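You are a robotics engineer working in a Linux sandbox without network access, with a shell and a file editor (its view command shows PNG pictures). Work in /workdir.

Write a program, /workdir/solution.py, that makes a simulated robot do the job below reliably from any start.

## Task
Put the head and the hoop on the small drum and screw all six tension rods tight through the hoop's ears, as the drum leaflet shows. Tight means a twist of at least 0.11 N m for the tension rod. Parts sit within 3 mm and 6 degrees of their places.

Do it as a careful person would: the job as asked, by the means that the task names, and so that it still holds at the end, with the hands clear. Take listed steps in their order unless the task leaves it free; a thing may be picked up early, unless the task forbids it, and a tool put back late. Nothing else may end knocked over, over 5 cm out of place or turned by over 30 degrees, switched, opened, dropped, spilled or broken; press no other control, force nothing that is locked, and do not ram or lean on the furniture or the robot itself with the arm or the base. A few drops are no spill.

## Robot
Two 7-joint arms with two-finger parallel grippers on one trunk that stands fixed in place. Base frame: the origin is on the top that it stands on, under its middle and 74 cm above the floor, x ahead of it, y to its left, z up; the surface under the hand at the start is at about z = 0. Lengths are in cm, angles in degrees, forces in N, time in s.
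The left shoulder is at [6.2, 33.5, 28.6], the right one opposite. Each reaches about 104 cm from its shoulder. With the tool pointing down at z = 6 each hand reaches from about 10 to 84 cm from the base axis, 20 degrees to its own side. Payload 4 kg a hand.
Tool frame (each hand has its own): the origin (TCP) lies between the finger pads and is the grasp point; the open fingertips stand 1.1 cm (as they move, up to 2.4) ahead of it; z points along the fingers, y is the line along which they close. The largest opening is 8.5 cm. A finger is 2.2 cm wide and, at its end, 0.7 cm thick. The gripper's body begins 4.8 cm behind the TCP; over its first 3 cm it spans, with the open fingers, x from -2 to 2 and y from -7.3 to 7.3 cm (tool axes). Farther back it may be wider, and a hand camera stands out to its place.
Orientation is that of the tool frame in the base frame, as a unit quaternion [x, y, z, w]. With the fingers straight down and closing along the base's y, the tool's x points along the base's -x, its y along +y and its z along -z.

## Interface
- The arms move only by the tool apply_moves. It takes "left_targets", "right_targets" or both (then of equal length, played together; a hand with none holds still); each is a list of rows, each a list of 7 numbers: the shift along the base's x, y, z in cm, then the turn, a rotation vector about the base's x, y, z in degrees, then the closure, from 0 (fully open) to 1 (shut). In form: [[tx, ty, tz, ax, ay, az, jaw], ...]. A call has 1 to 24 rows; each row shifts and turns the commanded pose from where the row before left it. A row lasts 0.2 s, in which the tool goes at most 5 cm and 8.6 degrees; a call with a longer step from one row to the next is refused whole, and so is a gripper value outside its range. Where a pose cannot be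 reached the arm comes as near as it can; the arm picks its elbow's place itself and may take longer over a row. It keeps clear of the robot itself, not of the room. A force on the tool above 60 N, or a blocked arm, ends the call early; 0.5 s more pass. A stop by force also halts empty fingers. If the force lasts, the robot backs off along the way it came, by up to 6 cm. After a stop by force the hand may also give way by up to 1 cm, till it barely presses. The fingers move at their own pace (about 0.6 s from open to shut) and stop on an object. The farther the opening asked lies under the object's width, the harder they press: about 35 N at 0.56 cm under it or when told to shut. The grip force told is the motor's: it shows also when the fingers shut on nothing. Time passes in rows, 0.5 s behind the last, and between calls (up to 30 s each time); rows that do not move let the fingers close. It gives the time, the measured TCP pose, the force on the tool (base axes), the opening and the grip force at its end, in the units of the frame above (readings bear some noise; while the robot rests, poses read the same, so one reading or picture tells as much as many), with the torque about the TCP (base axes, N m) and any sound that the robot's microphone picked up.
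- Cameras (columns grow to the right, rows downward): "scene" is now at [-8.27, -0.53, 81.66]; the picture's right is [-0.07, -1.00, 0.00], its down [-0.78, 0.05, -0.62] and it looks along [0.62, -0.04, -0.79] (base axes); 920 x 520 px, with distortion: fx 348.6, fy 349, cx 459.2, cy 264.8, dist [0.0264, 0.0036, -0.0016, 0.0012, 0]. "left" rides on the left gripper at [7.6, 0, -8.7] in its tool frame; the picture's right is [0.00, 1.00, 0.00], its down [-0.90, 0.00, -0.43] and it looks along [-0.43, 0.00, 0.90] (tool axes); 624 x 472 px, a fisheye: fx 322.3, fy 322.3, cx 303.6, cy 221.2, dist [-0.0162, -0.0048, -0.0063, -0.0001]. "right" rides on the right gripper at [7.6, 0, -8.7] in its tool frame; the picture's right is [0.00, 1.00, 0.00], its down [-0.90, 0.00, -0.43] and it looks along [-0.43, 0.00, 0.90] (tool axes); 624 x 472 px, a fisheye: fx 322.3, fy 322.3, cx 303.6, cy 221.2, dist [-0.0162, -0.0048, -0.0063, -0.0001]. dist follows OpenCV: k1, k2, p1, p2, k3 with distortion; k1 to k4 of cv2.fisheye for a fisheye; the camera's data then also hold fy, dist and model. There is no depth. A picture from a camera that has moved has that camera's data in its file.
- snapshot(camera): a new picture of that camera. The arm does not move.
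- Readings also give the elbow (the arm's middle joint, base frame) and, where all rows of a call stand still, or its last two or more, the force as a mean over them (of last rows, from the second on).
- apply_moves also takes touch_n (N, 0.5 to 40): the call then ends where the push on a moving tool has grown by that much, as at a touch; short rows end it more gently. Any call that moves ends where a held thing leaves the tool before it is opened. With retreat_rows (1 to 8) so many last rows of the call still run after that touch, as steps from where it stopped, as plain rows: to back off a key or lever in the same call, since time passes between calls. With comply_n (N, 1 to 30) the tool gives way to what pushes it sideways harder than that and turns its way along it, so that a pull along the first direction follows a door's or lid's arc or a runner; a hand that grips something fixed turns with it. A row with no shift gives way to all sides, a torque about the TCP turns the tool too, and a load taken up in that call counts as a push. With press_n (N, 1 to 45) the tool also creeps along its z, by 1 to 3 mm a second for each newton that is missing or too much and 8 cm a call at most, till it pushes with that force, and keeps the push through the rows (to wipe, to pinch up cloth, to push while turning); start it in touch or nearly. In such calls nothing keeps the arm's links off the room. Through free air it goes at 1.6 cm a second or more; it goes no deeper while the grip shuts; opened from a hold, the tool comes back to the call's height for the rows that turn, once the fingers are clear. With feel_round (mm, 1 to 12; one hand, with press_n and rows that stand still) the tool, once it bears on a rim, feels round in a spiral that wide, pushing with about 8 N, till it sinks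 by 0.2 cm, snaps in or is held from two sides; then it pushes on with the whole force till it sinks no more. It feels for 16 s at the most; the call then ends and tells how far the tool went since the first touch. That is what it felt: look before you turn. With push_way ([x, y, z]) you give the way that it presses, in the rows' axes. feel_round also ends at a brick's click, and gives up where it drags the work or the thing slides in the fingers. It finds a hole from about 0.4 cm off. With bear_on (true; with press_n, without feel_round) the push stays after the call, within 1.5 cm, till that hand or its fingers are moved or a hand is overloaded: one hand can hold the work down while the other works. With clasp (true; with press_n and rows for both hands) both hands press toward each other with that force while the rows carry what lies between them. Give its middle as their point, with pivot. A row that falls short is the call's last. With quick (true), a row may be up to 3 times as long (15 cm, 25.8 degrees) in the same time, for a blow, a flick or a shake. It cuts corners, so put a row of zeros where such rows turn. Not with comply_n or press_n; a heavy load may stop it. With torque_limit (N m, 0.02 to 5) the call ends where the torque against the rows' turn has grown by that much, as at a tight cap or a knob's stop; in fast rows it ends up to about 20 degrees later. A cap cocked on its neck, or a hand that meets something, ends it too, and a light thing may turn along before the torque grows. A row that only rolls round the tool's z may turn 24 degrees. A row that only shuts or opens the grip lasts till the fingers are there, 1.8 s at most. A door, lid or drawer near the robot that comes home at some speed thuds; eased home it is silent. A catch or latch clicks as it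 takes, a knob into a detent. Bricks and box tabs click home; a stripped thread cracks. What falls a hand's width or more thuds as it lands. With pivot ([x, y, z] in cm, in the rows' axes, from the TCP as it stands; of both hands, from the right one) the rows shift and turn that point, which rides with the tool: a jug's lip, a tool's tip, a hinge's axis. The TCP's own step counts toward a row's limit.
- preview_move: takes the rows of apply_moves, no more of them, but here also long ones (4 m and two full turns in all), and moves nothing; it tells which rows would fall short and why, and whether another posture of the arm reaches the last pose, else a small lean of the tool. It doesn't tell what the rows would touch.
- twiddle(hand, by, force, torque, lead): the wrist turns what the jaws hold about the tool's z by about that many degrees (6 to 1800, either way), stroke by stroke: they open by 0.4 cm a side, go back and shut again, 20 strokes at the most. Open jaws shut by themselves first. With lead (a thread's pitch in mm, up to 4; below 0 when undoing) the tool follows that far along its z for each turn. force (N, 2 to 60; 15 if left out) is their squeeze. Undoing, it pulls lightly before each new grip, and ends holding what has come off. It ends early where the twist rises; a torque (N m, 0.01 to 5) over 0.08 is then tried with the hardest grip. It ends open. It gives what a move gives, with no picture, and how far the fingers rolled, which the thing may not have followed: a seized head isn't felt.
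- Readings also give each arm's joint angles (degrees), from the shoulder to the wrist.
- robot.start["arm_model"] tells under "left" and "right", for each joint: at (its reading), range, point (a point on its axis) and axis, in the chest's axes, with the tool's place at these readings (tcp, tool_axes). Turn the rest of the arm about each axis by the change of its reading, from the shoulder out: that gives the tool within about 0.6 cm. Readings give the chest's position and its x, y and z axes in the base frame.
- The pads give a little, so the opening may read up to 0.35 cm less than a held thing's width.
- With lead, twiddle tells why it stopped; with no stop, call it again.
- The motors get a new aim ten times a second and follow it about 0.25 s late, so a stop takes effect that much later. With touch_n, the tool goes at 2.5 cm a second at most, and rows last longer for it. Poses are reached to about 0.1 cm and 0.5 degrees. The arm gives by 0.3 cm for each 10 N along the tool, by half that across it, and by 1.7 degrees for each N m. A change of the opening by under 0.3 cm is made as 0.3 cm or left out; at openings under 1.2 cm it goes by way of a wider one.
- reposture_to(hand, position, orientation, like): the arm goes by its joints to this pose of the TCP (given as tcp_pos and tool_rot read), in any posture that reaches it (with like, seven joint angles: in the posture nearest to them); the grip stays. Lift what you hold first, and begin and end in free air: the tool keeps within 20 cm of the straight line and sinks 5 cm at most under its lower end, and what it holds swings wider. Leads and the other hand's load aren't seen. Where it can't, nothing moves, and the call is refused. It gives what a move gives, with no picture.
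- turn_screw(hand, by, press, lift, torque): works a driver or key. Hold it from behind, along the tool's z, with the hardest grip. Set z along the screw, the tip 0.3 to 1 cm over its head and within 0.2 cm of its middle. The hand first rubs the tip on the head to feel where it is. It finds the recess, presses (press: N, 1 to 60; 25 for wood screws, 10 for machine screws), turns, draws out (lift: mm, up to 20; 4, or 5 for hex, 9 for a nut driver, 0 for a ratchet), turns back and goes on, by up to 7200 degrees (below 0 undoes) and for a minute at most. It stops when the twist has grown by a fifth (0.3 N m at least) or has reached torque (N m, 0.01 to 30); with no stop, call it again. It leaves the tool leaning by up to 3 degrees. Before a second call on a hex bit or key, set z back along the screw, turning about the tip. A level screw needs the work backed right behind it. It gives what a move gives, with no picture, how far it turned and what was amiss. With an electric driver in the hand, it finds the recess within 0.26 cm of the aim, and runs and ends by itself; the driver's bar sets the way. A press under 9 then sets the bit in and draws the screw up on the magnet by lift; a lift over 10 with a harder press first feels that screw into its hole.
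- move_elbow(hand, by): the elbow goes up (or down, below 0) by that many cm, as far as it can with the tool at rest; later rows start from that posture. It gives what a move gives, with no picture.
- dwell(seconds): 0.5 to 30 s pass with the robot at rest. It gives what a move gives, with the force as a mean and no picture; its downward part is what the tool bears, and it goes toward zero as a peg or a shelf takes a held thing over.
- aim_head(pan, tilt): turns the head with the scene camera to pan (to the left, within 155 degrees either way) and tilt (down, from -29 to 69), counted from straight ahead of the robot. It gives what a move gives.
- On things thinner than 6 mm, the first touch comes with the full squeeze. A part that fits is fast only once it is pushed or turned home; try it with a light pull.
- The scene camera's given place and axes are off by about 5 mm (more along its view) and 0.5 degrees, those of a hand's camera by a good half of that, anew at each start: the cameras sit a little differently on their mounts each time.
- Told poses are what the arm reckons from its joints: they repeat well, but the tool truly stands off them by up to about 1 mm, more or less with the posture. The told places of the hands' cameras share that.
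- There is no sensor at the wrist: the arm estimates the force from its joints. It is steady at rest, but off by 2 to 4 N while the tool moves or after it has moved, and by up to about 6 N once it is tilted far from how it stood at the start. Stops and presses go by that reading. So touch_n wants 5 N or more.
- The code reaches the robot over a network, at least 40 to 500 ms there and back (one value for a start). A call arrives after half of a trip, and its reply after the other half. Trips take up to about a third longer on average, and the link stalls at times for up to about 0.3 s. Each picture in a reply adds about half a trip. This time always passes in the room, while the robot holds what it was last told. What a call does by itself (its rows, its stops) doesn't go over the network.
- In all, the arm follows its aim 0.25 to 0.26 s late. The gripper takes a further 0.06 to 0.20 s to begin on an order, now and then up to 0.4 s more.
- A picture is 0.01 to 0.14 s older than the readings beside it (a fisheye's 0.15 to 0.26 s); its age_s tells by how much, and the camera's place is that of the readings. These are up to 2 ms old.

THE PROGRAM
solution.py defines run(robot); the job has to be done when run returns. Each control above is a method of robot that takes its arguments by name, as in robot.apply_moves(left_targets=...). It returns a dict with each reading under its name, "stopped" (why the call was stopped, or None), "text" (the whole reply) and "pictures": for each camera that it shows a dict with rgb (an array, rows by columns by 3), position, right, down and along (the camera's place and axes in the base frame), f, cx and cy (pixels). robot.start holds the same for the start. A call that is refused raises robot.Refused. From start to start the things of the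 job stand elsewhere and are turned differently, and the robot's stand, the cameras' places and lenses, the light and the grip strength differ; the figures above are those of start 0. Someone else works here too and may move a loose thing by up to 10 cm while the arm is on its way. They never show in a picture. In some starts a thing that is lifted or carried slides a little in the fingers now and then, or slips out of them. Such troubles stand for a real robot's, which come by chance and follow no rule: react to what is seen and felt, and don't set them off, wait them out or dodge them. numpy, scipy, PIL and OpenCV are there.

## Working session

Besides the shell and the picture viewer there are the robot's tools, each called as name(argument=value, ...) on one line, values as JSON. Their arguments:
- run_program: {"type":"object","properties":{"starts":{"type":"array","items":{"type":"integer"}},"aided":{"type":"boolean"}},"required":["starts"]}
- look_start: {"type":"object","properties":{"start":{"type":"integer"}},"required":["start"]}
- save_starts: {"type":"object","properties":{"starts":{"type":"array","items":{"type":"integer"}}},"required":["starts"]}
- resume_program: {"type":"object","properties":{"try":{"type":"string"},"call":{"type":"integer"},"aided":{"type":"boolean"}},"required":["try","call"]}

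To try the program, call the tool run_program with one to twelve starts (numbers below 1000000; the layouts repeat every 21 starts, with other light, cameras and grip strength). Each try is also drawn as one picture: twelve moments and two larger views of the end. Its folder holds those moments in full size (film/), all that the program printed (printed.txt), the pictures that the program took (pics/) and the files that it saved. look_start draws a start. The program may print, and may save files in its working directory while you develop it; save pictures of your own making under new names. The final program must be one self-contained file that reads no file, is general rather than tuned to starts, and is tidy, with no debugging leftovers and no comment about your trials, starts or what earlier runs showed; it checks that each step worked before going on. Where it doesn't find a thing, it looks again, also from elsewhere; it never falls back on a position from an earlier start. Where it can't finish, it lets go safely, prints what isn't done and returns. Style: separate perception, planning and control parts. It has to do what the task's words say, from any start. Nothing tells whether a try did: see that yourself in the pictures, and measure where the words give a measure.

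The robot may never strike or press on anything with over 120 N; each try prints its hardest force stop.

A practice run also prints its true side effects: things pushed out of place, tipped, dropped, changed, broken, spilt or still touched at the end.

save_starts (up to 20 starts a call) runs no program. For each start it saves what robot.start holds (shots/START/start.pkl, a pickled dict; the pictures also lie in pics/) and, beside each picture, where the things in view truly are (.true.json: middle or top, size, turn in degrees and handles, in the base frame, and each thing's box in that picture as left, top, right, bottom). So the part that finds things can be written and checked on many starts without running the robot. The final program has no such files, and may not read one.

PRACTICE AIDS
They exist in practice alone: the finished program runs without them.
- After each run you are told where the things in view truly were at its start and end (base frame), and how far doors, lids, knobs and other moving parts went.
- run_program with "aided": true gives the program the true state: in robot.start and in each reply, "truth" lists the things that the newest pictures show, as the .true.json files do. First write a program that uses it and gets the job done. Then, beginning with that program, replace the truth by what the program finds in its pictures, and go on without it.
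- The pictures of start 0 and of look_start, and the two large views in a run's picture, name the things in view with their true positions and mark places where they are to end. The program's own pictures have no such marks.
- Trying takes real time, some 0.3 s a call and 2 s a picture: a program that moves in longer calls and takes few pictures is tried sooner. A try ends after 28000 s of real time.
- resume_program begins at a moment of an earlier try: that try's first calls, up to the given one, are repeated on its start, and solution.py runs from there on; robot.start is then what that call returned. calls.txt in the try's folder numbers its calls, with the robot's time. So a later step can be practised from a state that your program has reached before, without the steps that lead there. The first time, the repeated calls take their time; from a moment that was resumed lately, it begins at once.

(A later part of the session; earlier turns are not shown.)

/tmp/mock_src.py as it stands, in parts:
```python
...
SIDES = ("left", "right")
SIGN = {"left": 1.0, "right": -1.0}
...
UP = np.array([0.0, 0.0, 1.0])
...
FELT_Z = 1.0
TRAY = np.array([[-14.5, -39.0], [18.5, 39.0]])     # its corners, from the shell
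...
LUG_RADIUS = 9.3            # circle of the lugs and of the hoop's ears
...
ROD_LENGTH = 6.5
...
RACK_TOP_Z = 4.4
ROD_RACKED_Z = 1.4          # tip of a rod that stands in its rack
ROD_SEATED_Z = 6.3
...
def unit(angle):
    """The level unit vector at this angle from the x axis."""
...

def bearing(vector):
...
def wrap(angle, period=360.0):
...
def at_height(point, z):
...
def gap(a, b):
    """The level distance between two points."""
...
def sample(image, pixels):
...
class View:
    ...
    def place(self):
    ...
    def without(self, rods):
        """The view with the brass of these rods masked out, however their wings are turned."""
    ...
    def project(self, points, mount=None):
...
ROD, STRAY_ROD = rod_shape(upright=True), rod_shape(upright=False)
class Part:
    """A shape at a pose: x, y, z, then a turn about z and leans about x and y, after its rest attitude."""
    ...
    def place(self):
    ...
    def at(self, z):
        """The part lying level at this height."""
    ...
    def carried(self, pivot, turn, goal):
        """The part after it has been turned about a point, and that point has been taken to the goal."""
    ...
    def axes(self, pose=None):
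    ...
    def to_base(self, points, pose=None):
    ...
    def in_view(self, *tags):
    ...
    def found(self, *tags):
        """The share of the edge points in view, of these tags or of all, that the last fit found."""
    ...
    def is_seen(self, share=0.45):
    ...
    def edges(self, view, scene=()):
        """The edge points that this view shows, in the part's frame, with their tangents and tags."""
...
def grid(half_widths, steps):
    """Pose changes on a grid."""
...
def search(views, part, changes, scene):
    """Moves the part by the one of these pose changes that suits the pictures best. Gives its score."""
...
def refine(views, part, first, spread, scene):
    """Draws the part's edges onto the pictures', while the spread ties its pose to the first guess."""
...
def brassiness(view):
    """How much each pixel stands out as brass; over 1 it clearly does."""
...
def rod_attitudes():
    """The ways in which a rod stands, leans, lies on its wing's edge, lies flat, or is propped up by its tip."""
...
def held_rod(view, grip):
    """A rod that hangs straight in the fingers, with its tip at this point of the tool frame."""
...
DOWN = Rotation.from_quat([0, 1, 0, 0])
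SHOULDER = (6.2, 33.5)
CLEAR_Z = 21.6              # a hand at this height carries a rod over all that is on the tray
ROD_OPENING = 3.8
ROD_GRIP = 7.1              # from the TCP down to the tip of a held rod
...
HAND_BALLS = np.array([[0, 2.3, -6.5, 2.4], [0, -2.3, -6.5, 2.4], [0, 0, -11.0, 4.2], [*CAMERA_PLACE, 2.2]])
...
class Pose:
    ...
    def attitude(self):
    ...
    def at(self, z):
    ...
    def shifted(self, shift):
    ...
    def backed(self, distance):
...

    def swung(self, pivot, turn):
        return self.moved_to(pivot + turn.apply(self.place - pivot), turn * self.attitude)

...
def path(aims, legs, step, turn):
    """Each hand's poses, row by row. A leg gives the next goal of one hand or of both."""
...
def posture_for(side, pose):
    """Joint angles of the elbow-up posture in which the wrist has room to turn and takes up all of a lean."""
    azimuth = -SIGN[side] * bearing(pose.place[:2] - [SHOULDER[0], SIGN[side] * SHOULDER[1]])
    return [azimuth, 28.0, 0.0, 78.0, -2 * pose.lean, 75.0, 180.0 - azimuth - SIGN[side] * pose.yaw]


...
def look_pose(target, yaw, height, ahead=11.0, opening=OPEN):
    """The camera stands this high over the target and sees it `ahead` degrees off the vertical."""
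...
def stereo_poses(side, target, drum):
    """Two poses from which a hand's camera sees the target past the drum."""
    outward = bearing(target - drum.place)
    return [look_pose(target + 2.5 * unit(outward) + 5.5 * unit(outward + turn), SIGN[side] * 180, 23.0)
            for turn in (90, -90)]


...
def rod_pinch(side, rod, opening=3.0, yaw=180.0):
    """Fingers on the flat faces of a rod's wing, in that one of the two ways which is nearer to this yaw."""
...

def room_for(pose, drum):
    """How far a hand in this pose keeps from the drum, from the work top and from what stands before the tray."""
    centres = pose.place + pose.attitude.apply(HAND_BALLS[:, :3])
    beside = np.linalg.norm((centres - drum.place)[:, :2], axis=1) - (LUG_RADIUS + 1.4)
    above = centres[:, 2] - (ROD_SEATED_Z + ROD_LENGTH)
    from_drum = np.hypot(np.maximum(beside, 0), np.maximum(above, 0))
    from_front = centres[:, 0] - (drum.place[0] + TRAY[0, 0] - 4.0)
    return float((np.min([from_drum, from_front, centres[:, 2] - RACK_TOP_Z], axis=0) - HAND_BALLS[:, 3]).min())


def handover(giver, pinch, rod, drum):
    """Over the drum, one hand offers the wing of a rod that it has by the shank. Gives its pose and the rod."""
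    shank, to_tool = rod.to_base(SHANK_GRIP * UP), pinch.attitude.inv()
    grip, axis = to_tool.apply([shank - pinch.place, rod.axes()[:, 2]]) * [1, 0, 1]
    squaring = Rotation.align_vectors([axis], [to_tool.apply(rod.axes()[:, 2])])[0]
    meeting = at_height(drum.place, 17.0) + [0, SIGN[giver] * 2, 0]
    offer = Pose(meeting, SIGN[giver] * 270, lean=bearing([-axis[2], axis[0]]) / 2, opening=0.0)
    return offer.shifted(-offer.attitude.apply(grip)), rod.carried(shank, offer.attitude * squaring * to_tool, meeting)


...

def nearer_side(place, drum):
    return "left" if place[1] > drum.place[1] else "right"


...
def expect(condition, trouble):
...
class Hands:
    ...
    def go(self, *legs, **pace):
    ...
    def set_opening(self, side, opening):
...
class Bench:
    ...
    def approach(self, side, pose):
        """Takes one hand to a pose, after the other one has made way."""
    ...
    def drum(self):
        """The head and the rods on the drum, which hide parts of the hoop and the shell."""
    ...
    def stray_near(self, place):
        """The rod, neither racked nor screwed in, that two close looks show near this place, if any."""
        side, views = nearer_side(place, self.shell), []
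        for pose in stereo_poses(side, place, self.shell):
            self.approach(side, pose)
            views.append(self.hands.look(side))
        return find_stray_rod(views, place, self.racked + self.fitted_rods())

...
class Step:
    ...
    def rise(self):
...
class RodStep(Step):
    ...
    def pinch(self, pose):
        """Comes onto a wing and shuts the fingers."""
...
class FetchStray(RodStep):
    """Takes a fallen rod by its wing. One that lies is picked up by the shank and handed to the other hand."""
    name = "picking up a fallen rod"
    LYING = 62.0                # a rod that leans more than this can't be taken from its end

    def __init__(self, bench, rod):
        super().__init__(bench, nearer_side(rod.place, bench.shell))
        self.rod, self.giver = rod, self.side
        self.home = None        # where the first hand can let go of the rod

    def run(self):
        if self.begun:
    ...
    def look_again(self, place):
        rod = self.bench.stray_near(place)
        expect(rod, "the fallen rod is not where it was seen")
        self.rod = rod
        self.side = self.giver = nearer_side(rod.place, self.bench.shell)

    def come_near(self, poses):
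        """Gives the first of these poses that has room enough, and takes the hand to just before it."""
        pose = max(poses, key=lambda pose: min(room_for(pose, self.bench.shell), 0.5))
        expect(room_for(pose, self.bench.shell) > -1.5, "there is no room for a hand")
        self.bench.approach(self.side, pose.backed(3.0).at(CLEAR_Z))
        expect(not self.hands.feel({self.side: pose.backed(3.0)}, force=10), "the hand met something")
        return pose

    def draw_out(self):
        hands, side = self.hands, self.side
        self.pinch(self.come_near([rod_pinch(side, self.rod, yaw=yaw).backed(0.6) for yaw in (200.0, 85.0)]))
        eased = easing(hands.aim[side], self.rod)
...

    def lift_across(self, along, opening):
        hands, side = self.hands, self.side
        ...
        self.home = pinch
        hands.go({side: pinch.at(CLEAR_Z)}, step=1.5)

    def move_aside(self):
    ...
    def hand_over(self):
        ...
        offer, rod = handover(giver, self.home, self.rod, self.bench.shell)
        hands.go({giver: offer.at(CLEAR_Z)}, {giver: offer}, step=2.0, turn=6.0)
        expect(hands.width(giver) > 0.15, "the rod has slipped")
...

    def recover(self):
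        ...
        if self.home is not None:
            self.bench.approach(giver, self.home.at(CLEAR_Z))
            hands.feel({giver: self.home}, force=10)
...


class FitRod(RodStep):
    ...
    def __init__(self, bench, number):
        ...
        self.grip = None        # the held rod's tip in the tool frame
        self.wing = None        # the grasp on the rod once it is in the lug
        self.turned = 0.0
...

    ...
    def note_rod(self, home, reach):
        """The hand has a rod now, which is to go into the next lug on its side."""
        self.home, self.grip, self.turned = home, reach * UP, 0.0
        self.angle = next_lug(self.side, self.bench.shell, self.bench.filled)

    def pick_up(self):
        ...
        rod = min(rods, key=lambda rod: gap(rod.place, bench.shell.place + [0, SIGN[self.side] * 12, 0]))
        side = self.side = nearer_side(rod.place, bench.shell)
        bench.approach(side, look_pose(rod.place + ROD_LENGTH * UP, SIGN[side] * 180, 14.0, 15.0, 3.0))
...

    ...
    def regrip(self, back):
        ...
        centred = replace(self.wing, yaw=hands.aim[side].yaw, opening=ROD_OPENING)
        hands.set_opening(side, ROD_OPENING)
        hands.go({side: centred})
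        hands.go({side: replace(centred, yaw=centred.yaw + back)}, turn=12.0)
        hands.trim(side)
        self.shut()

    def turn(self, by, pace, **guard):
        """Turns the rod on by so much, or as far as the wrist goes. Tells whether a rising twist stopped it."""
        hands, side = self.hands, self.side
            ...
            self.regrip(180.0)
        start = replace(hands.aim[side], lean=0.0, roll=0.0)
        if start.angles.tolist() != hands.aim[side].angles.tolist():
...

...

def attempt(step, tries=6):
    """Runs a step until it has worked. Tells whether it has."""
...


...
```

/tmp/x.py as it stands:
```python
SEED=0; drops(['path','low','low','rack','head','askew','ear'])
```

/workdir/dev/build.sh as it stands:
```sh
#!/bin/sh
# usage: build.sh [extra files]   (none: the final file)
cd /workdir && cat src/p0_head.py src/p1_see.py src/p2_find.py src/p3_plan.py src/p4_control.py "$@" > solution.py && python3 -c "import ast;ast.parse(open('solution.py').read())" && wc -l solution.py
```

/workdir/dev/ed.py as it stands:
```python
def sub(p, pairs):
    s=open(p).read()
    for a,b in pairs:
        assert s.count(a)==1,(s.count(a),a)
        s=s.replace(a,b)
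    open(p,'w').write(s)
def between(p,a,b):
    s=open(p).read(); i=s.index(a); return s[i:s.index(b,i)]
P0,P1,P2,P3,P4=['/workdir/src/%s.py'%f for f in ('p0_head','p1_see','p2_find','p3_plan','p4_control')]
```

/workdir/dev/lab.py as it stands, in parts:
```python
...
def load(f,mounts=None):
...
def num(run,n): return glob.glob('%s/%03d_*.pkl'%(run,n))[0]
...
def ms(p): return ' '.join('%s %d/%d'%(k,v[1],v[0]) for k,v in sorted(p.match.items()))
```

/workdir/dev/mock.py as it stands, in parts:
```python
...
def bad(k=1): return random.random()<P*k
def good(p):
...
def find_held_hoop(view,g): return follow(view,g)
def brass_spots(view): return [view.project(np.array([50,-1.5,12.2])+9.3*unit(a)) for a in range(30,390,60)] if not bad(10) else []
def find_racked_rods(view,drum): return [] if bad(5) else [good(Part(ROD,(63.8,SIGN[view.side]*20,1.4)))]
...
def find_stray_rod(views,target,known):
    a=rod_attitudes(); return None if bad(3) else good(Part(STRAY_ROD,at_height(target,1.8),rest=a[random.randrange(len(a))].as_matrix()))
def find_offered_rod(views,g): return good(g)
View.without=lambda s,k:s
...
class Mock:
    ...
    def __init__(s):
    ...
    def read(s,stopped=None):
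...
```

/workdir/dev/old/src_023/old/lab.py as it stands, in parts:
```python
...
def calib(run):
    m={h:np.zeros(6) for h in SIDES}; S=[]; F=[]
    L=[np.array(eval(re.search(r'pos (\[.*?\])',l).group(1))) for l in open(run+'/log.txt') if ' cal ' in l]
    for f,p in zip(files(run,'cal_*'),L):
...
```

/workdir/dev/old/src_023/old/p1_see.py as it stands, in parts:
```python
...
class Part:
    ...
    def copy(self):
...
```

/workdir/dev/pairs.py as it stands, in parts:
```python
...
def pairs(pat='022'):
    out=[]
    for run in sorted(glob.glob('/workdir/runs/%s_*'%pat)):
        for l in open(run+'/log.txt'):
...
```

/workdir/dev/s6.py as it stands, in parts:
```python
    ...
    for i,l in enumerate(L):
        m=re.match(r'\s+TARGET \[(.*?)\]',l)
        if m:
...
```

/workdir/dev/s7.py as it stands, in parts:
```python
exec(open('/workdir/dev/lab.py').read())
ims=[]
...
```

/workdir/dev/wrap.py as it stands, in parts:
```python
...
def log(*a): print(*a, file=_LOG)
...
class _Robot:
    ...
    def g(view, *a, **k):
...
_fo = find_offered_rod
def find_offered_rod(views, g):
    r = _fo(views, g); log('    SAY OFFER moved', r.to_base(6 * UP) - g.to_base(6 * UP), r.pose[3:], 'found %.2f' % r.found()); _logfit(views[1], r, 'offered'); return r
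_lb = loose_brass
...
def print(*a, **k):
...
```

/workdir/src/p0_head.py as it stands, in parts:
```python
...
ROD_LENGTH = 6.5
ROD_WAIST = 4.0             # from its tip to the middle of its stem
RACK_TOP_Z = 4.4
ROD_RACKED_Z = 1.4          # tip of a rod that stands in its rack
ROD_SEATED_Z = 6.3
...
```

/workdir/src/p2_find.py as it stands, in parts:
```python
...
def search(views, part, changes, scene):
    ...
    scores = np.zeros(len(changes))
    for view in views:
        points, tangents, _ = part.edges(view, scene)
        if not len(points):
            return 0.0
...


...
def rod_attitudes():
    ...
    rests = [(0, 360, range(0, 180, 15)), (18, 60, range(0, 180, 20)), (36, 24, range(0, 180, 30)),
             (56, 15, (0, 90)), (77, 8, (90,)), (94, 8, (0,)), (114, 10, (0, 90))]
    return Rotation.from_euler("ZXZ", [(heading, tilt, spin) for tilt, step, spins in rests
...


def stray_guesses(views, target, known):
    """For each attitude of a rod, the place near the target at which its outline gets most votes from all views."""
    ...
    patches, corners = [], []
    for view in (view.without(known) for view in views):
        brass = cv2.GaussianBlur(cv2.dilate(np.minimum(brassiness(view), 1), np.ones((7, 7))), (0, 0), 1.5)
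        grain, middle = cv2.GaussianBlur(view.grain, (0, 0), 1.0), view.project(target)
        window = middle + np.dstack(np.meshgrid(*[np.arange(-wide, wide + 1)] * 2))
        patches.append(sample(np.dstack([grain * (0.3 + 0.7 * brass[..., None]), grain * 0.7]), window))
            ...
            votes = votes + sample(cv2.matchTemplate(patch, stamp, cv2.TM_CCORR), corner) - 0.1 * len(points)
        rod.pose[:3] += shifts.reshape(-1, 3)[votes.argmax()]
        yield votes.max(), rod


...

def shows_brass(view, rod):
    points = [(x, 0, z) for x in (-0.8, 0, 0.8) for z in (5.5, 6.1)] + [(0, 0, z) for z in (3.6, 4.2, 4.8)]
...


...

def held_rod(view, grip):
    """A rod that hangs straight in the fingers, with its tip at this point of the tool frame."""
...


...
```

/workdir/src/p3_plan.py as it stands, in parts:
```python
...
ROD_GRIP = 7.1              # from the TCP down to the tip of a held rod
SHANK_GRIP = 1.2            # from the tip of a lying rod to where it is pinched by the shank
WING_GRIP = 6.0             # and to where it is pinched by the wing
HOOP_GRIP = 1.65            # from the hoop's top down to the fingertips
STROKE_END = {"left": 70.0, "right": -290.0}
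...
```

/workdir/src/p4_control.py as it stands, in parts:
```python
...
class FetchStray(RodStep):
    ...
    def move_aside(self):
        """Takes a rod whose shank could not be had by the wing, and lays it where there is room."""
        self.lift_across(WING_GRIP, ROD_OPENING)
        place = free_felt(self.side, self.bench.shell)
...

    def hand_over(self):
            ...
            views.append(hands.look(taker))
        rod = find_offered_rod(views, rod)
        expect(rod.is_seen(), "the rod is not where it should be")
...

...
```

View /workdir/dev/v.png

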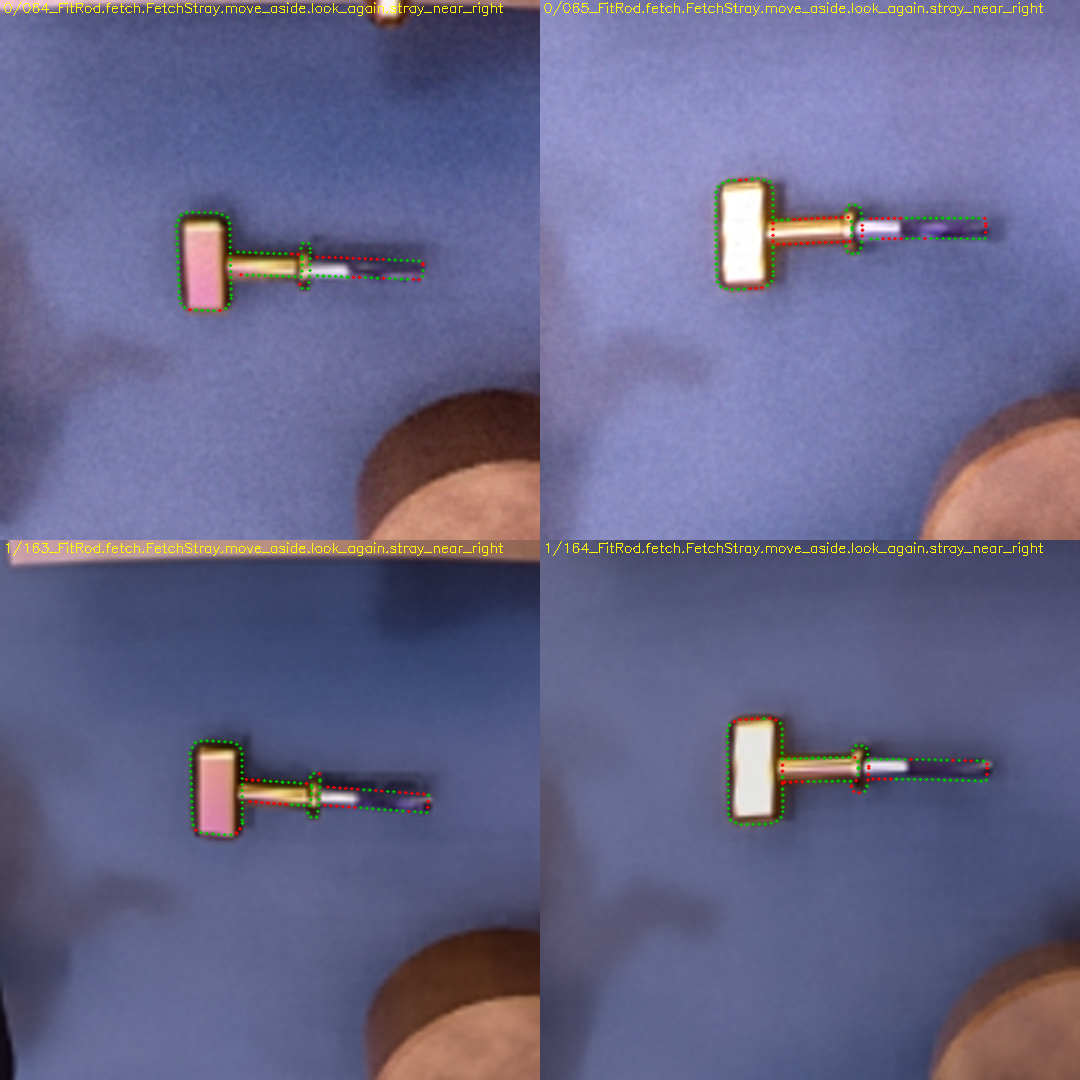

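```bash
cd /workdir && cat > /tmp/e.py <<'EOF'
import sys; sys.path.insert(0,'/workdir/dev')
from ed import *
sub(P2, [(between(P2,'def shows_brass','def find_offered_rod'), '''def brass_share(view, rod):
    """How much of the outline of a rod's wing and stem has brass beside it. Its flat faces may mirror a lamp."""
    points, _, tags = rod.edges(view)
    pixels = view.project(rod.to_base(points[tags != "shank"]))
    return sample(brass_halo(view), pixels).mean() if len(pixels) else 0.0


def find_stray_rod(views, target, known):
    """The rod, other than the known ones, that two views show near the target, however it stands or lies."""
    views = [view.without(known) for view in views]
    guesses = sorted(stray_guesses(views, target), key=lambda guess: -guess[0])
    rod = max((rod for _, rod in guesses[:16]), key=partial(polish, views))
    is_brass = max(brass_share(view, rod) for view in views) > 0.4
    return rod if is_brass and rod.is_seen(0.5) and rod.in_view("wing") >= 50 else None


'''),
('''def brass_spots(view):''','''def brass_halo(view):
    """Near 1 on brass and just beside it, near 0 elsewhere."""
    return cv2.GaussianBlur(cv2.dilate(np.minimum(brassiness(view), 1), np.ones((7, 7))), (0, 0), 1.5)


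def brass_spots(view):'''),
('''def stray_guesses(views, target, known):''','''def stray_guesses(views, target):'''),
('''    for view in (view.without(known) for view in views):
        brass = cv2.GaussianBlur(cv2.dilate(np.minimum(brassiness(view), 1), np.ones((7, 7))), (0, 0), 1.5)
        grain, middle = cv2.GaussianBlur(view.grain, (0, 0), 1.0), view.project(target)
''','''    for view in views:
        grain, brass, middle = cv2.GaussianBlur(view.grain, (0, 0), 1.0), brass_halo(view), view.project(target)
'''),
('''        rod.pose[:3] += shifts.reshape(-1, 3)[votes.argmax()]
''','''        lowest = rod.to_base(np.outer((0, WING_MIDDLE), UP))[:, 2].min()
        votes[shifts[..., 2] + lowest < FELT_Z - 0.3] = 0
        rod.pose[:3] += shifts.reshape(-1, 3)[votes.argmax()]
'''),
('''(114, 10, (0, 90))]''','''(112, 10, (0, 90)), (130, 12, (0, 90))]'''),
])
sub(P0,[('''ROD_WAIST = 4.0             # from its tip to the middle of its stem
''','''ROD_WAIST = 4.0             # from its tip to the middle of its stem
WING_MIDDLE = 5.9           # and to the middle of its wing
''')])
sub(P3,[('''WING_GRIP = 6.0             # and to where it is pinched by the wing
''',''),('is pinched by the shank\n','is pinched\n')])
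s=open(P4).read().replace('WING_GRIP','WING_MIDDLE'); open(P4,'w').write(s)
EOF
python3 /tmp/e.py; cat > dev/s8.py <<'EOF'
exec(open('/workdir/dev/lab.py').read())
k=0
for run in sorted(sum((glob.glob('/workdir/runs/%s_*'%r) for r in sys.argv[2:]),[])):
    L=open(run+'/log.txt').read().split('\n')
    for i,l in enumerate(L):
        if 'LOOK' in l: n=int(l.split()[2])
        m=re.match(r'\s+TARGET \[(.*?)\]',l)
        if m:
            k+=1
            if k%2!=int(sys.argv[1]): continue
            vs=[load(num(run,n-1)),load(num(run,n))]; target=np.array(m[1].split(),float)
            T=[u for v in vs for u in v.truth if 'rod' in u['name']]
            if not T: continue
            up=lambda u: u['tilt']<2 and (abs(u['centre'][2]-4.7)<.2 or abs(u['centre'][2]-10)<.4)
            known=[Part(ROD,np.array(u['centre'],float)-3.3*UP) for u in T if up(u)]
            near=min([np.linalg.norm(target-u['centre']) for u in T if not up(u)]+[99])
            ws=[v.without(known) for v in vs]; g=sorted(stray_guesses(ws,target),key=lambda g:-g[0]); r=max((r for _,r in g[:16]),key=partial(polish,ws))
            c=r.to_base(3.25*UP); t=min(T,key=lambda t:np.linalg.norm(c-t['centre'])); e=np.linalg.norm(c-t['centre'])
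            print('%s near %.0f err %.1f tilt %s/%.0f f %.2f wing %d brass %.2f'%('TRUE ' if e<.7 else 'false',near,e,t['tilt'],r.lean,r.found(),r.in_view('wing'),max(brass_share(v,r) for v in ws)),run[-10:].replace('start',''),n,flush=True)
EOF
export OMP_NUM_THREADS=1 OPENBLAS_NUM_THREADS=1; (python3 dev/s8.py 0 023 024 > /tmp/a0 2>&1 &  python3 dev/s8.py 1 023 024 > /tmp/a1 2>&1; wait); grep -h false /tmp/a0 /tmp/a1 | sort -k13; grep -h TRUE /tmp/a0 /tmp/a1 | sort -k13 | head -8;  grep -h TRUE /tmp/a0 /tmp/a1 | sort -k9 | head -5; cat /tmp/a0 /tmp/a1 | grep -c TRUE; grep -v -E "TRUE|false" /tmp/a0 /tmp/a1
```

```text
Still running in the background as job /tmp/bash_jobs.1000/0118df6013f5 (pid 7687).
```

```bash
cat /tmp/bash_jobs.1000/0118df6013f5/stdout /tmp/bash_jobs.1000/0118df6013f5/stderr
```

```text
false near 12 err 5.0 tilt 0/136 f 0.48 wing 69 brass 0.00 023_0 75
false near 12 err 6.6 tilt 0/111 f 0.40 wing 87 brass 0.00 023_2 94
false near 14 err 5.2 tilt 0/134 f 0.43 wing 68 brass 0.00 024_1 233
false near 11 err 11.2 tilt 114/69 f 0.44 wing 68 brass 0.00 024_1 39
false near 12 err 6.3 tilt 0/79 f 0.42 wing 76 brass 0.01 023_0 103
false near 12 err 4.6 tilt 0/126 f 0.44 wing 43 brass 0.01 023_0 153
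false near 12 err 7.0 tilt 0/108 f 0.47 wing 70 brass 0.01 023_0 60
false near 12 err 4.8 tilt 0/129 f 0.48 wing 65 brass 0.01 024_0 59
false near 12 err 11.2 tilt 94/115 f 0.44 wing 58 brass 0.01 024_1 59
false near 11 err 11.1 tilt 116/123 f 0.44 wing 63 brass 0.02 023_1 39
false near 14 err 5.6 tilt 0/71 f 0.46 wing 66 brass 0.02 024_1 208
false near 14 err 6.8 tilt 0/78 f 0.45 wing 67 brass 0.03 024_1 181
false near 14 err 6.8 tilt 0/77 f 0.45 wing 67 brass 0.03 024_1 266
false near 12 err 11.0 tilt 94/74 f 0.40 wing 73 brass 0.04 023_2 56
false near 13 err 12.0 tilt 94/117 f 0.44 wing 69 brass 0.04 023_4 54
false near 13 err 11.1 tilt 94/83 f 0.48 wing 63 brass 0.09 023_4 39
false near 18 err 8.9 tilt 0/106 f 0.45 wing 63 brass 0.13 024_1 183
false near 13 err 13.2 tilt 94/93 f 0.47 wing 92 brass 0.25 024_4 39
false near 80 err 19.8 tilt 0/117 f 0.38 wing 74 brass 0.32 024_4 69
false near 87 err 1.9 tilt 0/104 f 0.28 wing 65 brass 0.53 024_4 67
false near 90 err 23.7 tilt 0/89 f 0.35 wing 78 brass 0.54 024_4 252
false near 87 err 18.6 tilt 0/118 f 0.32 wing 66 brass 0.57 024_4 292
false near 12 err 4.8 tilt 0/116 f 0.29 wing 60 brass 0.57 024_4 41
false near 87 err 18.2 tilt 0/117 f 0.35 wing 65 brass 0.58 024_4 208
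false near 88 err 23.7 tilt 0/94 f 0.43 wing 106 brass 0.68 024_4 231
false near 85 err 21.3 tilt 0/119 f 0.31 wing 81 brass 0.92 024_4 210
TRUE  near 1 err 0.1 tilt 94/96 f 0.57 wing 100 brass 0.73 024_3 140
TRUE  near 1 err 0.1 tilt 94/102 f 0.59 wing 96 brass 0.76 024_0 78
TRUE  near 4 err 0.3 tilt 126/118 f 0.45 wing 103 brass 0.76 024_1 162
TRUE  near 2 err 0.2 tilt 94/95 f 0.87 wing 97 brass 0.77 023_0 133
TRUE  near 2 err 0.2 tilt 117/113 f 0.67 wing 79 brass 0.77 024_3 278
TRUE  near 1 err 0.1 tilt 94/93 f 0.73 wing 99 brass 0.78 024_0 65
TRUE  near 1 err 0.2 tilt 94/96 f 0.73 wing 95 brass 0.78 024_1 164
TRUE  near 1 err 0.2 tilt 94/97 f 0.61 wing 92 brass 0.78 024_1 264
TRUE  near 4 err 0.3 tilt 126/118 f 0.45 wing 103 brass 0.76 024_1 162
TRUE  near 3 err 0.2 tilt 37/42 f 0.56 wing 94 brass 0.91 024_1 122
TRUE  near 1 err 0.1 tilt 94/96 f 0.57 wing 100 brass 0.73 024_3 140
TRUE  near 1 err 0.1 tilt 94/102 f 0.59 wing 96 brass 0.76 024_0 78
TRUE  near 2 err 0.4 tilt 94/98 f 0.60 wing 95 brass 0.97 024_4 43
86
```

```bash
cd /workdir && cat > /tmp/e.py <<'EOF'
import sys; sys.path.insert(0,'/workdir/dev')
from ed import *
sub(P2, [(between(P2,'def find_offered_rod','def held_rod'), '''def find_offered_rod(views, guess, pads):
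    """The rod that the other hand holds out by its shank. It may have swung about the normal of those pads, or spun."""
    rod = Part(STRAY_ROD, guess.place, rest=guess.axes())
    for reach in (1.0, 0.4):
        for about in (pads, rod.axes()[:, 2]):
            pivot = rod.to_base(SHANK_GRIP * UP)
            poses = [rod.carried(pivot, Rotation.from_rotvec(angle * about, degrees=True), pivot).pose
                     for angle in reach * np.linspace(-15, 15, 21)]
            shifts = grid([0.4 * reach] * 3 + [0] * 3, [0.4 / 3 * reach] * 6)
            search(views, rod, (np.array(poses)[:, None] - rod.pose + shifts).reshape(-1, 6), ())
    refine(views, rod, rod.pose.copy(), np.array([0.1, 0.1, 0.1, 0.2, 0.2, 0.2]), ())
    return rod


''')])
sub(P3,[('''SHANK_GRIP = 1.2            # from the tip of a lying rod to where it is pinched
''','')])
sub(P0,[('''WING_MIDDLE = 5.9           # and to the middle of its wing
''','''WING_MIDDLE = 5.9           # to the middle of its wing
SHANK_GRIP = 1.2            # and to where its shank can be pinched
''')])
sub(P4,[('find_offered_rod(views, rod)','find_offered_rod(views, rod, offer.attitude.apply([0, 1, 0]))')])
sub('/workdir/dev/wrap.py',[('def find_offered_rod(views, g):\n    r = _fo(views, g)','def find_offered_rod(views, g, p):\n    r = _fo(views, g, p)')])
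sub('/workdir/dev/mock.py',[('def find_offered_rod(views,g)','def find_offered_rod(views,g,p)')])
EOF
python3 /tmp/e.py; cat > dev/s9.py <<'EOF'
exec(open('/workdir/dev/lab.py').read())
for run in sorted(sum((glob.glob('/workdir/runs/%s_*'%r) for r in sys.argv[1:]),[])):
    for l in open(run+'/log.txt'):
        if 'FIT offered' in l:
            n=int(l.split()[2]); vs=[load(num(run,n-1)),load(num(run,n))]; v=vs[1]
            g=held_rod(v,(ROD_GRIP+5)*UP); t0=time.time(); r=find_offered_rod(vs,g,np.array([1.,0,0])); c=r.to_base(3.25*UP)
            t=min([u for u in v.truth if 'rod' in u['name']],key=lambda t:np.linalg.norm(c-t['centre']))
            print(run[-2:],n,'tilt true %s guess %.0f fit %.0f'%(t['tilt'],g.lean,r.lean),'err',c-t['centre'],'side %.1f'%np.degrees(r.axes()[0,2]),'flat' if abs(g.axes()[0,0])>.7 else 'edge','f %.2f'%r.found(),ms(r),'%.1fs'%(time.time()-t0))
EOF
python3 dev/s9.py 024
```

```text
t0 41 tilt true 49 guess 45 fit 48 err [ 0.01 -0.04  0.02] side 0.1 flat f 0.77 collar 38/43 shank 4/30 stem 11/18 wing 118/132 2.2s
t0 80 tilt true 42 guess 51 fit 43 err [-0.04 -0.12 -0.19] side -0.2 flat f 0.68 collar 25/33 shank 2/23 stem 7/17 wing 102/128 1.8s
t0 114 tilt true 47 guess 47 fit 46 err [-0.02 -0.08 -0.02] side 0.2 flat f 0.73 collar 40/45 shank 5/28 stem 8/17 wing 109/133 1.8s
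t0 140 tilt true 44 guess 49 fit 44 err [-0.02 -0.06  0.03] side 0.4 flat f 0.67 collar 30/37 shank 7/26 stem 3/12 wing 98/132 1.7s
t0 187 tilt true 43 guess 51 fit 41 err [ 0.03 -0.1   0.08] side -0.1 flat f 0.73 collar 27/34 shank 4/24 stem 11/19 wing 110/131 1.6s
t0 193 tilt true 46 guess 48 fit 45 err [ 0.03 -0.02 -0.01] side 0.2 flat f 0.70 collar 34/41 shank 10/28 stem 6/15 wing 102/132 1.7s
t0 239 tilt true 46 guess 47 fit 46 err [0.01 0.09 0.07] side 0.3 flat f 0.65 collar 36/42 shank 10/28 stem 6/16 wing 89/131 1.9s
t1 43 tilt true 53 guess 60 fit 54 err [0.01 0.06 0.06] side 0.1 edge f 0.70 collar 29/44 shank 11/33 stem 14/17 wing 101/128 1.9s
t1 63 tilt true 33 guess 36 fit 32 err [-0.03  0.11 -0.02] side 0.0 flat f 0.76 collar 34/38 shank 13/25 stem 8/17 wing 104/128 1.6s
t1 83 tilt true 47 guess 46 fit 46 err [-0.04  0.14  0.01] side -0.1 flat f 0.70 collar 31/40 shank 9/28 stem 6/16 wing 103/129 1.7s
t1 289 tilt true 29 guess 40 fit 29 err [-0.05  0.1  -0.14] side -0.0 flat f 0.77 collar 29/31 shank 8/23 stem 15/16 wing 96/123 1.4s
t3 41 tilt true 47 guess 47 fit 46 err [0.01 0.04 0.02] side -0.0 flat f 0.70 collar 34/47 shank 8/27 stem 5/16 wing 113/139 1.6s
t3 118 tilt true 47 guess 48 fit 47 err [0.05 0.02 0.11] side -0.2 flat f 0.67 collar 34/46 shank 6/29 stem 1/16 wing 113/138 2.0s
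t3 280 tilt true 60 guess 57 fit 60 err [ 0.11 -0.14  0.07] side 0.4 edge f 0.67 collar 26/39 shank 9/24 stem 6/15 wing 104/138 1.8s
t4 49 tilt true 44 guess 49 fit 42 err [ 0.03 -0.18  0.  ] side 0.8 flat f 0.71 collar 24/35 shank 9/23 stem 5/12 wing 102/128 1.9s
t4 110 tilt true 49 guess 46 fit 48 err [0.01 0.03 0.01] side 0.1 flat f 0.65 collar 41/44 shank 9/28 stem 7/18 wing 89/136 1.8s
```

```bash
cd /workdir && cat > /tmp/e.py <<'EOF'
import sys; sys.path.insert(0,'/workdir/dev')
from ed import *
sub(P3,[
('''SHOULDER = (6.2, 33.5)
''','''SHOULDER = {side: np.array([6.2, SIGN[side] * 33.5, 0.0]) for side in SIDES}
REACH = 65.0                # level, from a shoulder to a raised hand that points down
'''),
('''bearing(pose.place[:2] - [SHOULDER[0], SIGN[side] * SHOULDER[1]])''','''bearing(pose.place - SHOULDER[side])'''),
('''    def swung(self''','''    def upright(self):
        return replace(self, lean=0.0, roll=0.0)

    def swung(self'''),
('''    return [look_pose(target + 2.5 * unit(outward) + 5.5 * unit(outward + turn), SIGN[side] * 180, 23.0)
            for turn in (90, -90)]
''','''    poses = [look_pose(target + 2.5 * unit(outward) + 5.5 * unit(outward + turn), SIGN[side] * 180, 23.0)
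             for turn in (90, -90)]
    excess = max(0.0, *(gap(pose.place, SHOULDER[side]) - REACH for pose in poses))
    return [pose.shifted(excess * unit(bearing(SHOULDER[side] - target))) for pose in poses]
'''),
(between(P3,'def room_for','def handover'),'''def room_for(pose, drum, racked):
    """How far a hand in this pose keeps from the drum, the racked rods, the tray and what stands before the tray."""
    centres = pose.place + pose.attitude.apply(HAND_BALLS[:, :3])
    rooms = [centres[:, 0] - (drum.place[0] + TRAY[0, 0] - 4.0), centres[:, 2] - RACK_TOP_Z]
    for part, radius, foot in [(drum, LUG_RADIUS, ROD_SEATED_Z)] + [(rod, 0.0, ROD_RACKED_Z) for rod in racked]:
        beside = np.linalg.norm((centres - part.place)[:, :2], axis=1) - (radius + 1.4)
        rooms.append(np.hypot(np.maximum(beside, 0), np.maximum(centres[:, 2] - (foot + ROD_LENGTH), 0)))
    return float((np.min(rooms, axis=0) - HAND_BALLS[:, 3]).min())


'''),
('''def nearer_side(place, drum):
    return "left" if place[1] > drum.place[1] else "right"
''','''def nearer_side(place):
    return min(SIDES, key=lambda side: gap(place, SHOULDER[side]))
'''),
])
sub(P4,[
('nearer_side(place, self.shell)','nearer_side(place)'),
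('super().__init__(bench, nearer_side(rod.place, bench.shell))','super().__init__(bench, nearer_side(rod.place))'),
('nearer_side(rod.place, self.bench.shell)','nearer_side(rod.place)'),
('self.side = nearer_side(rod.place, bench.shell)','self.side = nearer_side(rod.place)'),
('LYING = 62.0 ','LYING = 50.0 '),
('''        pose = max(poses, key=lambda pose: min(room_for(pose, self.bench.shell), 0.5))
        expect(room_for(pose, self.bench.shell) > -1.5, "there is no room for a hand")
        self.bench.approach(self.side, pose.backed(3.0).at(CLEAR_Z))
''','''        rooms = [min(room_for(pose, self.bench.shell, self.bench.racked), 0.5) for pose in poses]
        expect(max(rooms) > -1.5, "there is no room for a hand")
        pose = poses[np.argmax(rooms)]
        self.bench.approach(self.side, pose.backed(3.0).at(CLEAR_Z).upright())
'''),
('rod_pinch(side, self.rod, yaw=yaw).backed(0.6)','rod_pinch(side, self.rod, 2.2, yaw).backed(0.6)'),
('''        hands.go({side: pinch.at(CLEAR_Z)}, step=1.5)
''','''        hands.go({side: pinch.at(CLEAR_Z).upright()}, step=1.5)
'''),
('''hands.go({giver: offer.at(CLEAR_Z)}, {giver: offer}, step=2.0, turn=6.0)''','''hands.go({giver: offer.at(CLEAR_Z).upright()}, {giver: offer.at(CLEAR_Z)}, {giver: offer}, step=2.0, turn=6.0)'''),
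('''self.bench.approach(giver, self.home.at(CLEAR_Z))''','''self.bench.approach(giver, self.home.at(CLEAR_Z).upright())'''),
('''start = replace(hands.aim[side], lean=0.0, roll=0.0)''','''start = hands.aim[side].upright()'''),
('''        self.wing = None        # the grasp''','''        self.fumbles = 0        # mishaps since the rod was taken
        self.wing = None        # the grasp'''),
('''self.home, self.grip, self.turned = home, reach * UP, 0.0''','''self.home, self.grip, self.turned, self.fumbles = home, reach * UP, 0.0, 0'''),
('''            hands.set_opening(side, ROD_OPENING)
        self.rise()

    def give_up(self):
''','''            hands.set_opening(side, ROD_OPENING)
        self.rise()
        self.fumbles += 1
        if self.fumbles > 2:
            self.give_up()

    def give_up(self):
'''),
('def attempt(step, tries=6)','def attempt(step, tries=8)'),
])
EOF
python3 /tmp/e.py; timeout 570 python3 dev/mock.py 60 8 2>&1 | cut -c1-150 | tail -12
```

```text
Trouble while screwing in rod 2: the fingers have missed the wing
Trouble while screwing in rod 2: the fingers have missed the wing
Trouble while picking up a fallen rod: there is no room for a hand

37 Trouble while checking the finished drum: not every rod is to be seen in its lug
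19 Rod 1 is tight: it has borne 0.70 N m.
18 Rod 3 is tight: it has borne 0.70 N m.
18 Rod 4 is tight: it has borne 0.70 N m.
17 Rod 2 is tight: it has borne 0.70 N m.
16 Rod 6 is tight: it has borne 0.70 N m.
15 The drum is assembled.
14 Rod 5 is tight: it has borne 0.70 N m.
```

```bash
cd /workdir && timeout 570 python3 dev/mock.py 30 1 2>&1 | cut -c1-150 | grep -A30 Traceback | grep -v "~\|\^" | tail -22
```

```text
Traceback (most recent call last):
  File "/workdir/dev/mock.py", line 66, in <module>
    with contextlib.redirect_stdout(out): run(m)
  File "/tmp/mock_src.py", line 1804, in run
    undone = assemble(bench)
  File "/tmp/mock_src.py", line 1799, in assemble
    return [step.name for step in (*steps, Inspect(bench)) if not attempt(step)]
  File "/tmp/mock_src.py", line 1783, in attempt
    if succeeds(step, step.run):
  File "/tmp/mock_src.py", line 1773, in succeeds
    action()
  File "/tmp/mock_src.py", line 1538, in run
    self.fetch(rod)
  File "/tmp/mock_src.py", line 1577, in fetch
    expect(attempt(step, tries=2), "the fallen rod is not in the hand")
  File "/tmp/mock_src.py", line 1783, in attempt
    if succeeds(step, step.run):
  File "/tmp/mock_src.py", line 1773, in succeeds
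    action()
  File "/tmp/mock_src.py", line 1435, in run
    self.move_aside()
  File "/tmp/mock_src.py", line 1478, in move_aside
```

```bash
cd /workdir && timeout 570 python3 dev/mock.py 30 1 2>&1 | cut -c1-150 | grep -A70 Traceback | grep -v "~\|\^" | tail -16
```

```text
Rod 5 is tight: it has borne 0.70 N m.
Rod 6 is tight: it has borne 0.70 N m.
The drum is assembled.

20 ouble while finding the shell: the shell is not where it was seen
Trouble while putting the hoop on: blocked
Trouble while screwing in rod 1: the fingers have missed the wing
Trouble while screwing in rod 1: the fingers have missed the wing
Rod 1 is tight: it has borne 0.70 N m.
Trouble while screwing in rod 2: no rod is to be seen
Trouble while screwing in rod 2: the drum is not where it was seen
Trouble while screwing in rod 2: the fingers have missed the wing
Trouble while screwing in rod 2: the fingers have missed the wing
Trouble while picking up a fallen rod: there is no room for a hand

37 Trouble while checking the finished drum: not every rod is to be seen in its lug
```

```bash
cd /workdir && timeout 570 python3 dev/mock.py 30 1 2>&1 >/dev/null | cut -c1-150 | grep -v "~\|\^" | tail -14
```

```text
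    action()
  File "/tmp/mock_src.py", line 1435, in run
    self.move_aside()
  File "/tmp/mock_src.py", line 1478, in move_aside
    self.lift_across(WING_MIDDLE, ROD_OPENING)
  File "/tmp/mock_src.py", line 1467, in lift_across
    if hands.feel({side: pose.shifted(UP)}, {side: pose.shifted(-0.9 * UP)}, step=0.3, force=8):
  File "/tmp/mock_src.py", line 1033, in feel
    stopped = self.move(*legs, step=step, touch_n=force)
  File "/tmp/mock_src.py", line 1006, in move
    self.reading = self.robot.apply_moves(**{side + "_targets": plans[side][0] for side in plans}, **options)
  File "/workdir/dev/mock.py", line 48, in apply_moves
    assert -25<SIGN[h]*s.yaw[h]<310,(h,s.yaw[h]); assert s.pos[h][2]>0.5,s.pos[h]
AssertionError: [35.81 14.32  0.27]
```

```bash
cd /workdir && python3 - <<'EOF'
import sys; sys.path.insert(0,'/workdir/dev')
from ed import *
sub('/workdir/dev/mock.py', [("a=rod_attitudes(); return None if bad(3) else good(Part(STRAY_ROD,at_height(target,1.8),rest=a[random.randrange(len(a))].as_matrix()))","a=rod_attitudes(); m=a[random.randrange(len(a))].as_matrix(); return None if bad(3) else good(Part(STRAY_ROD,at_height(target,1.8-min(0,6*m[2,2])),rest=m))")])
EOF
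timeout 570 python3 dev/mock.py 60 3 2>&1 | cut -c1-150 | tail -4; echo "SEED=7; drops(['path','low','rack','rack','head','ear'])" > /tmp/x.py && dev/build.sh dev/wrap.py dev/x_3.py /tmp/x.py
```

```text
111 Trouble while checking the finished drum: not every rod is to be seen in its lug
50 Trouble while screwing in rod 5: the fingers have missed the wing
49 Rod 4 is tight: it has borne 0.70 N m.
1944 solution.py
```

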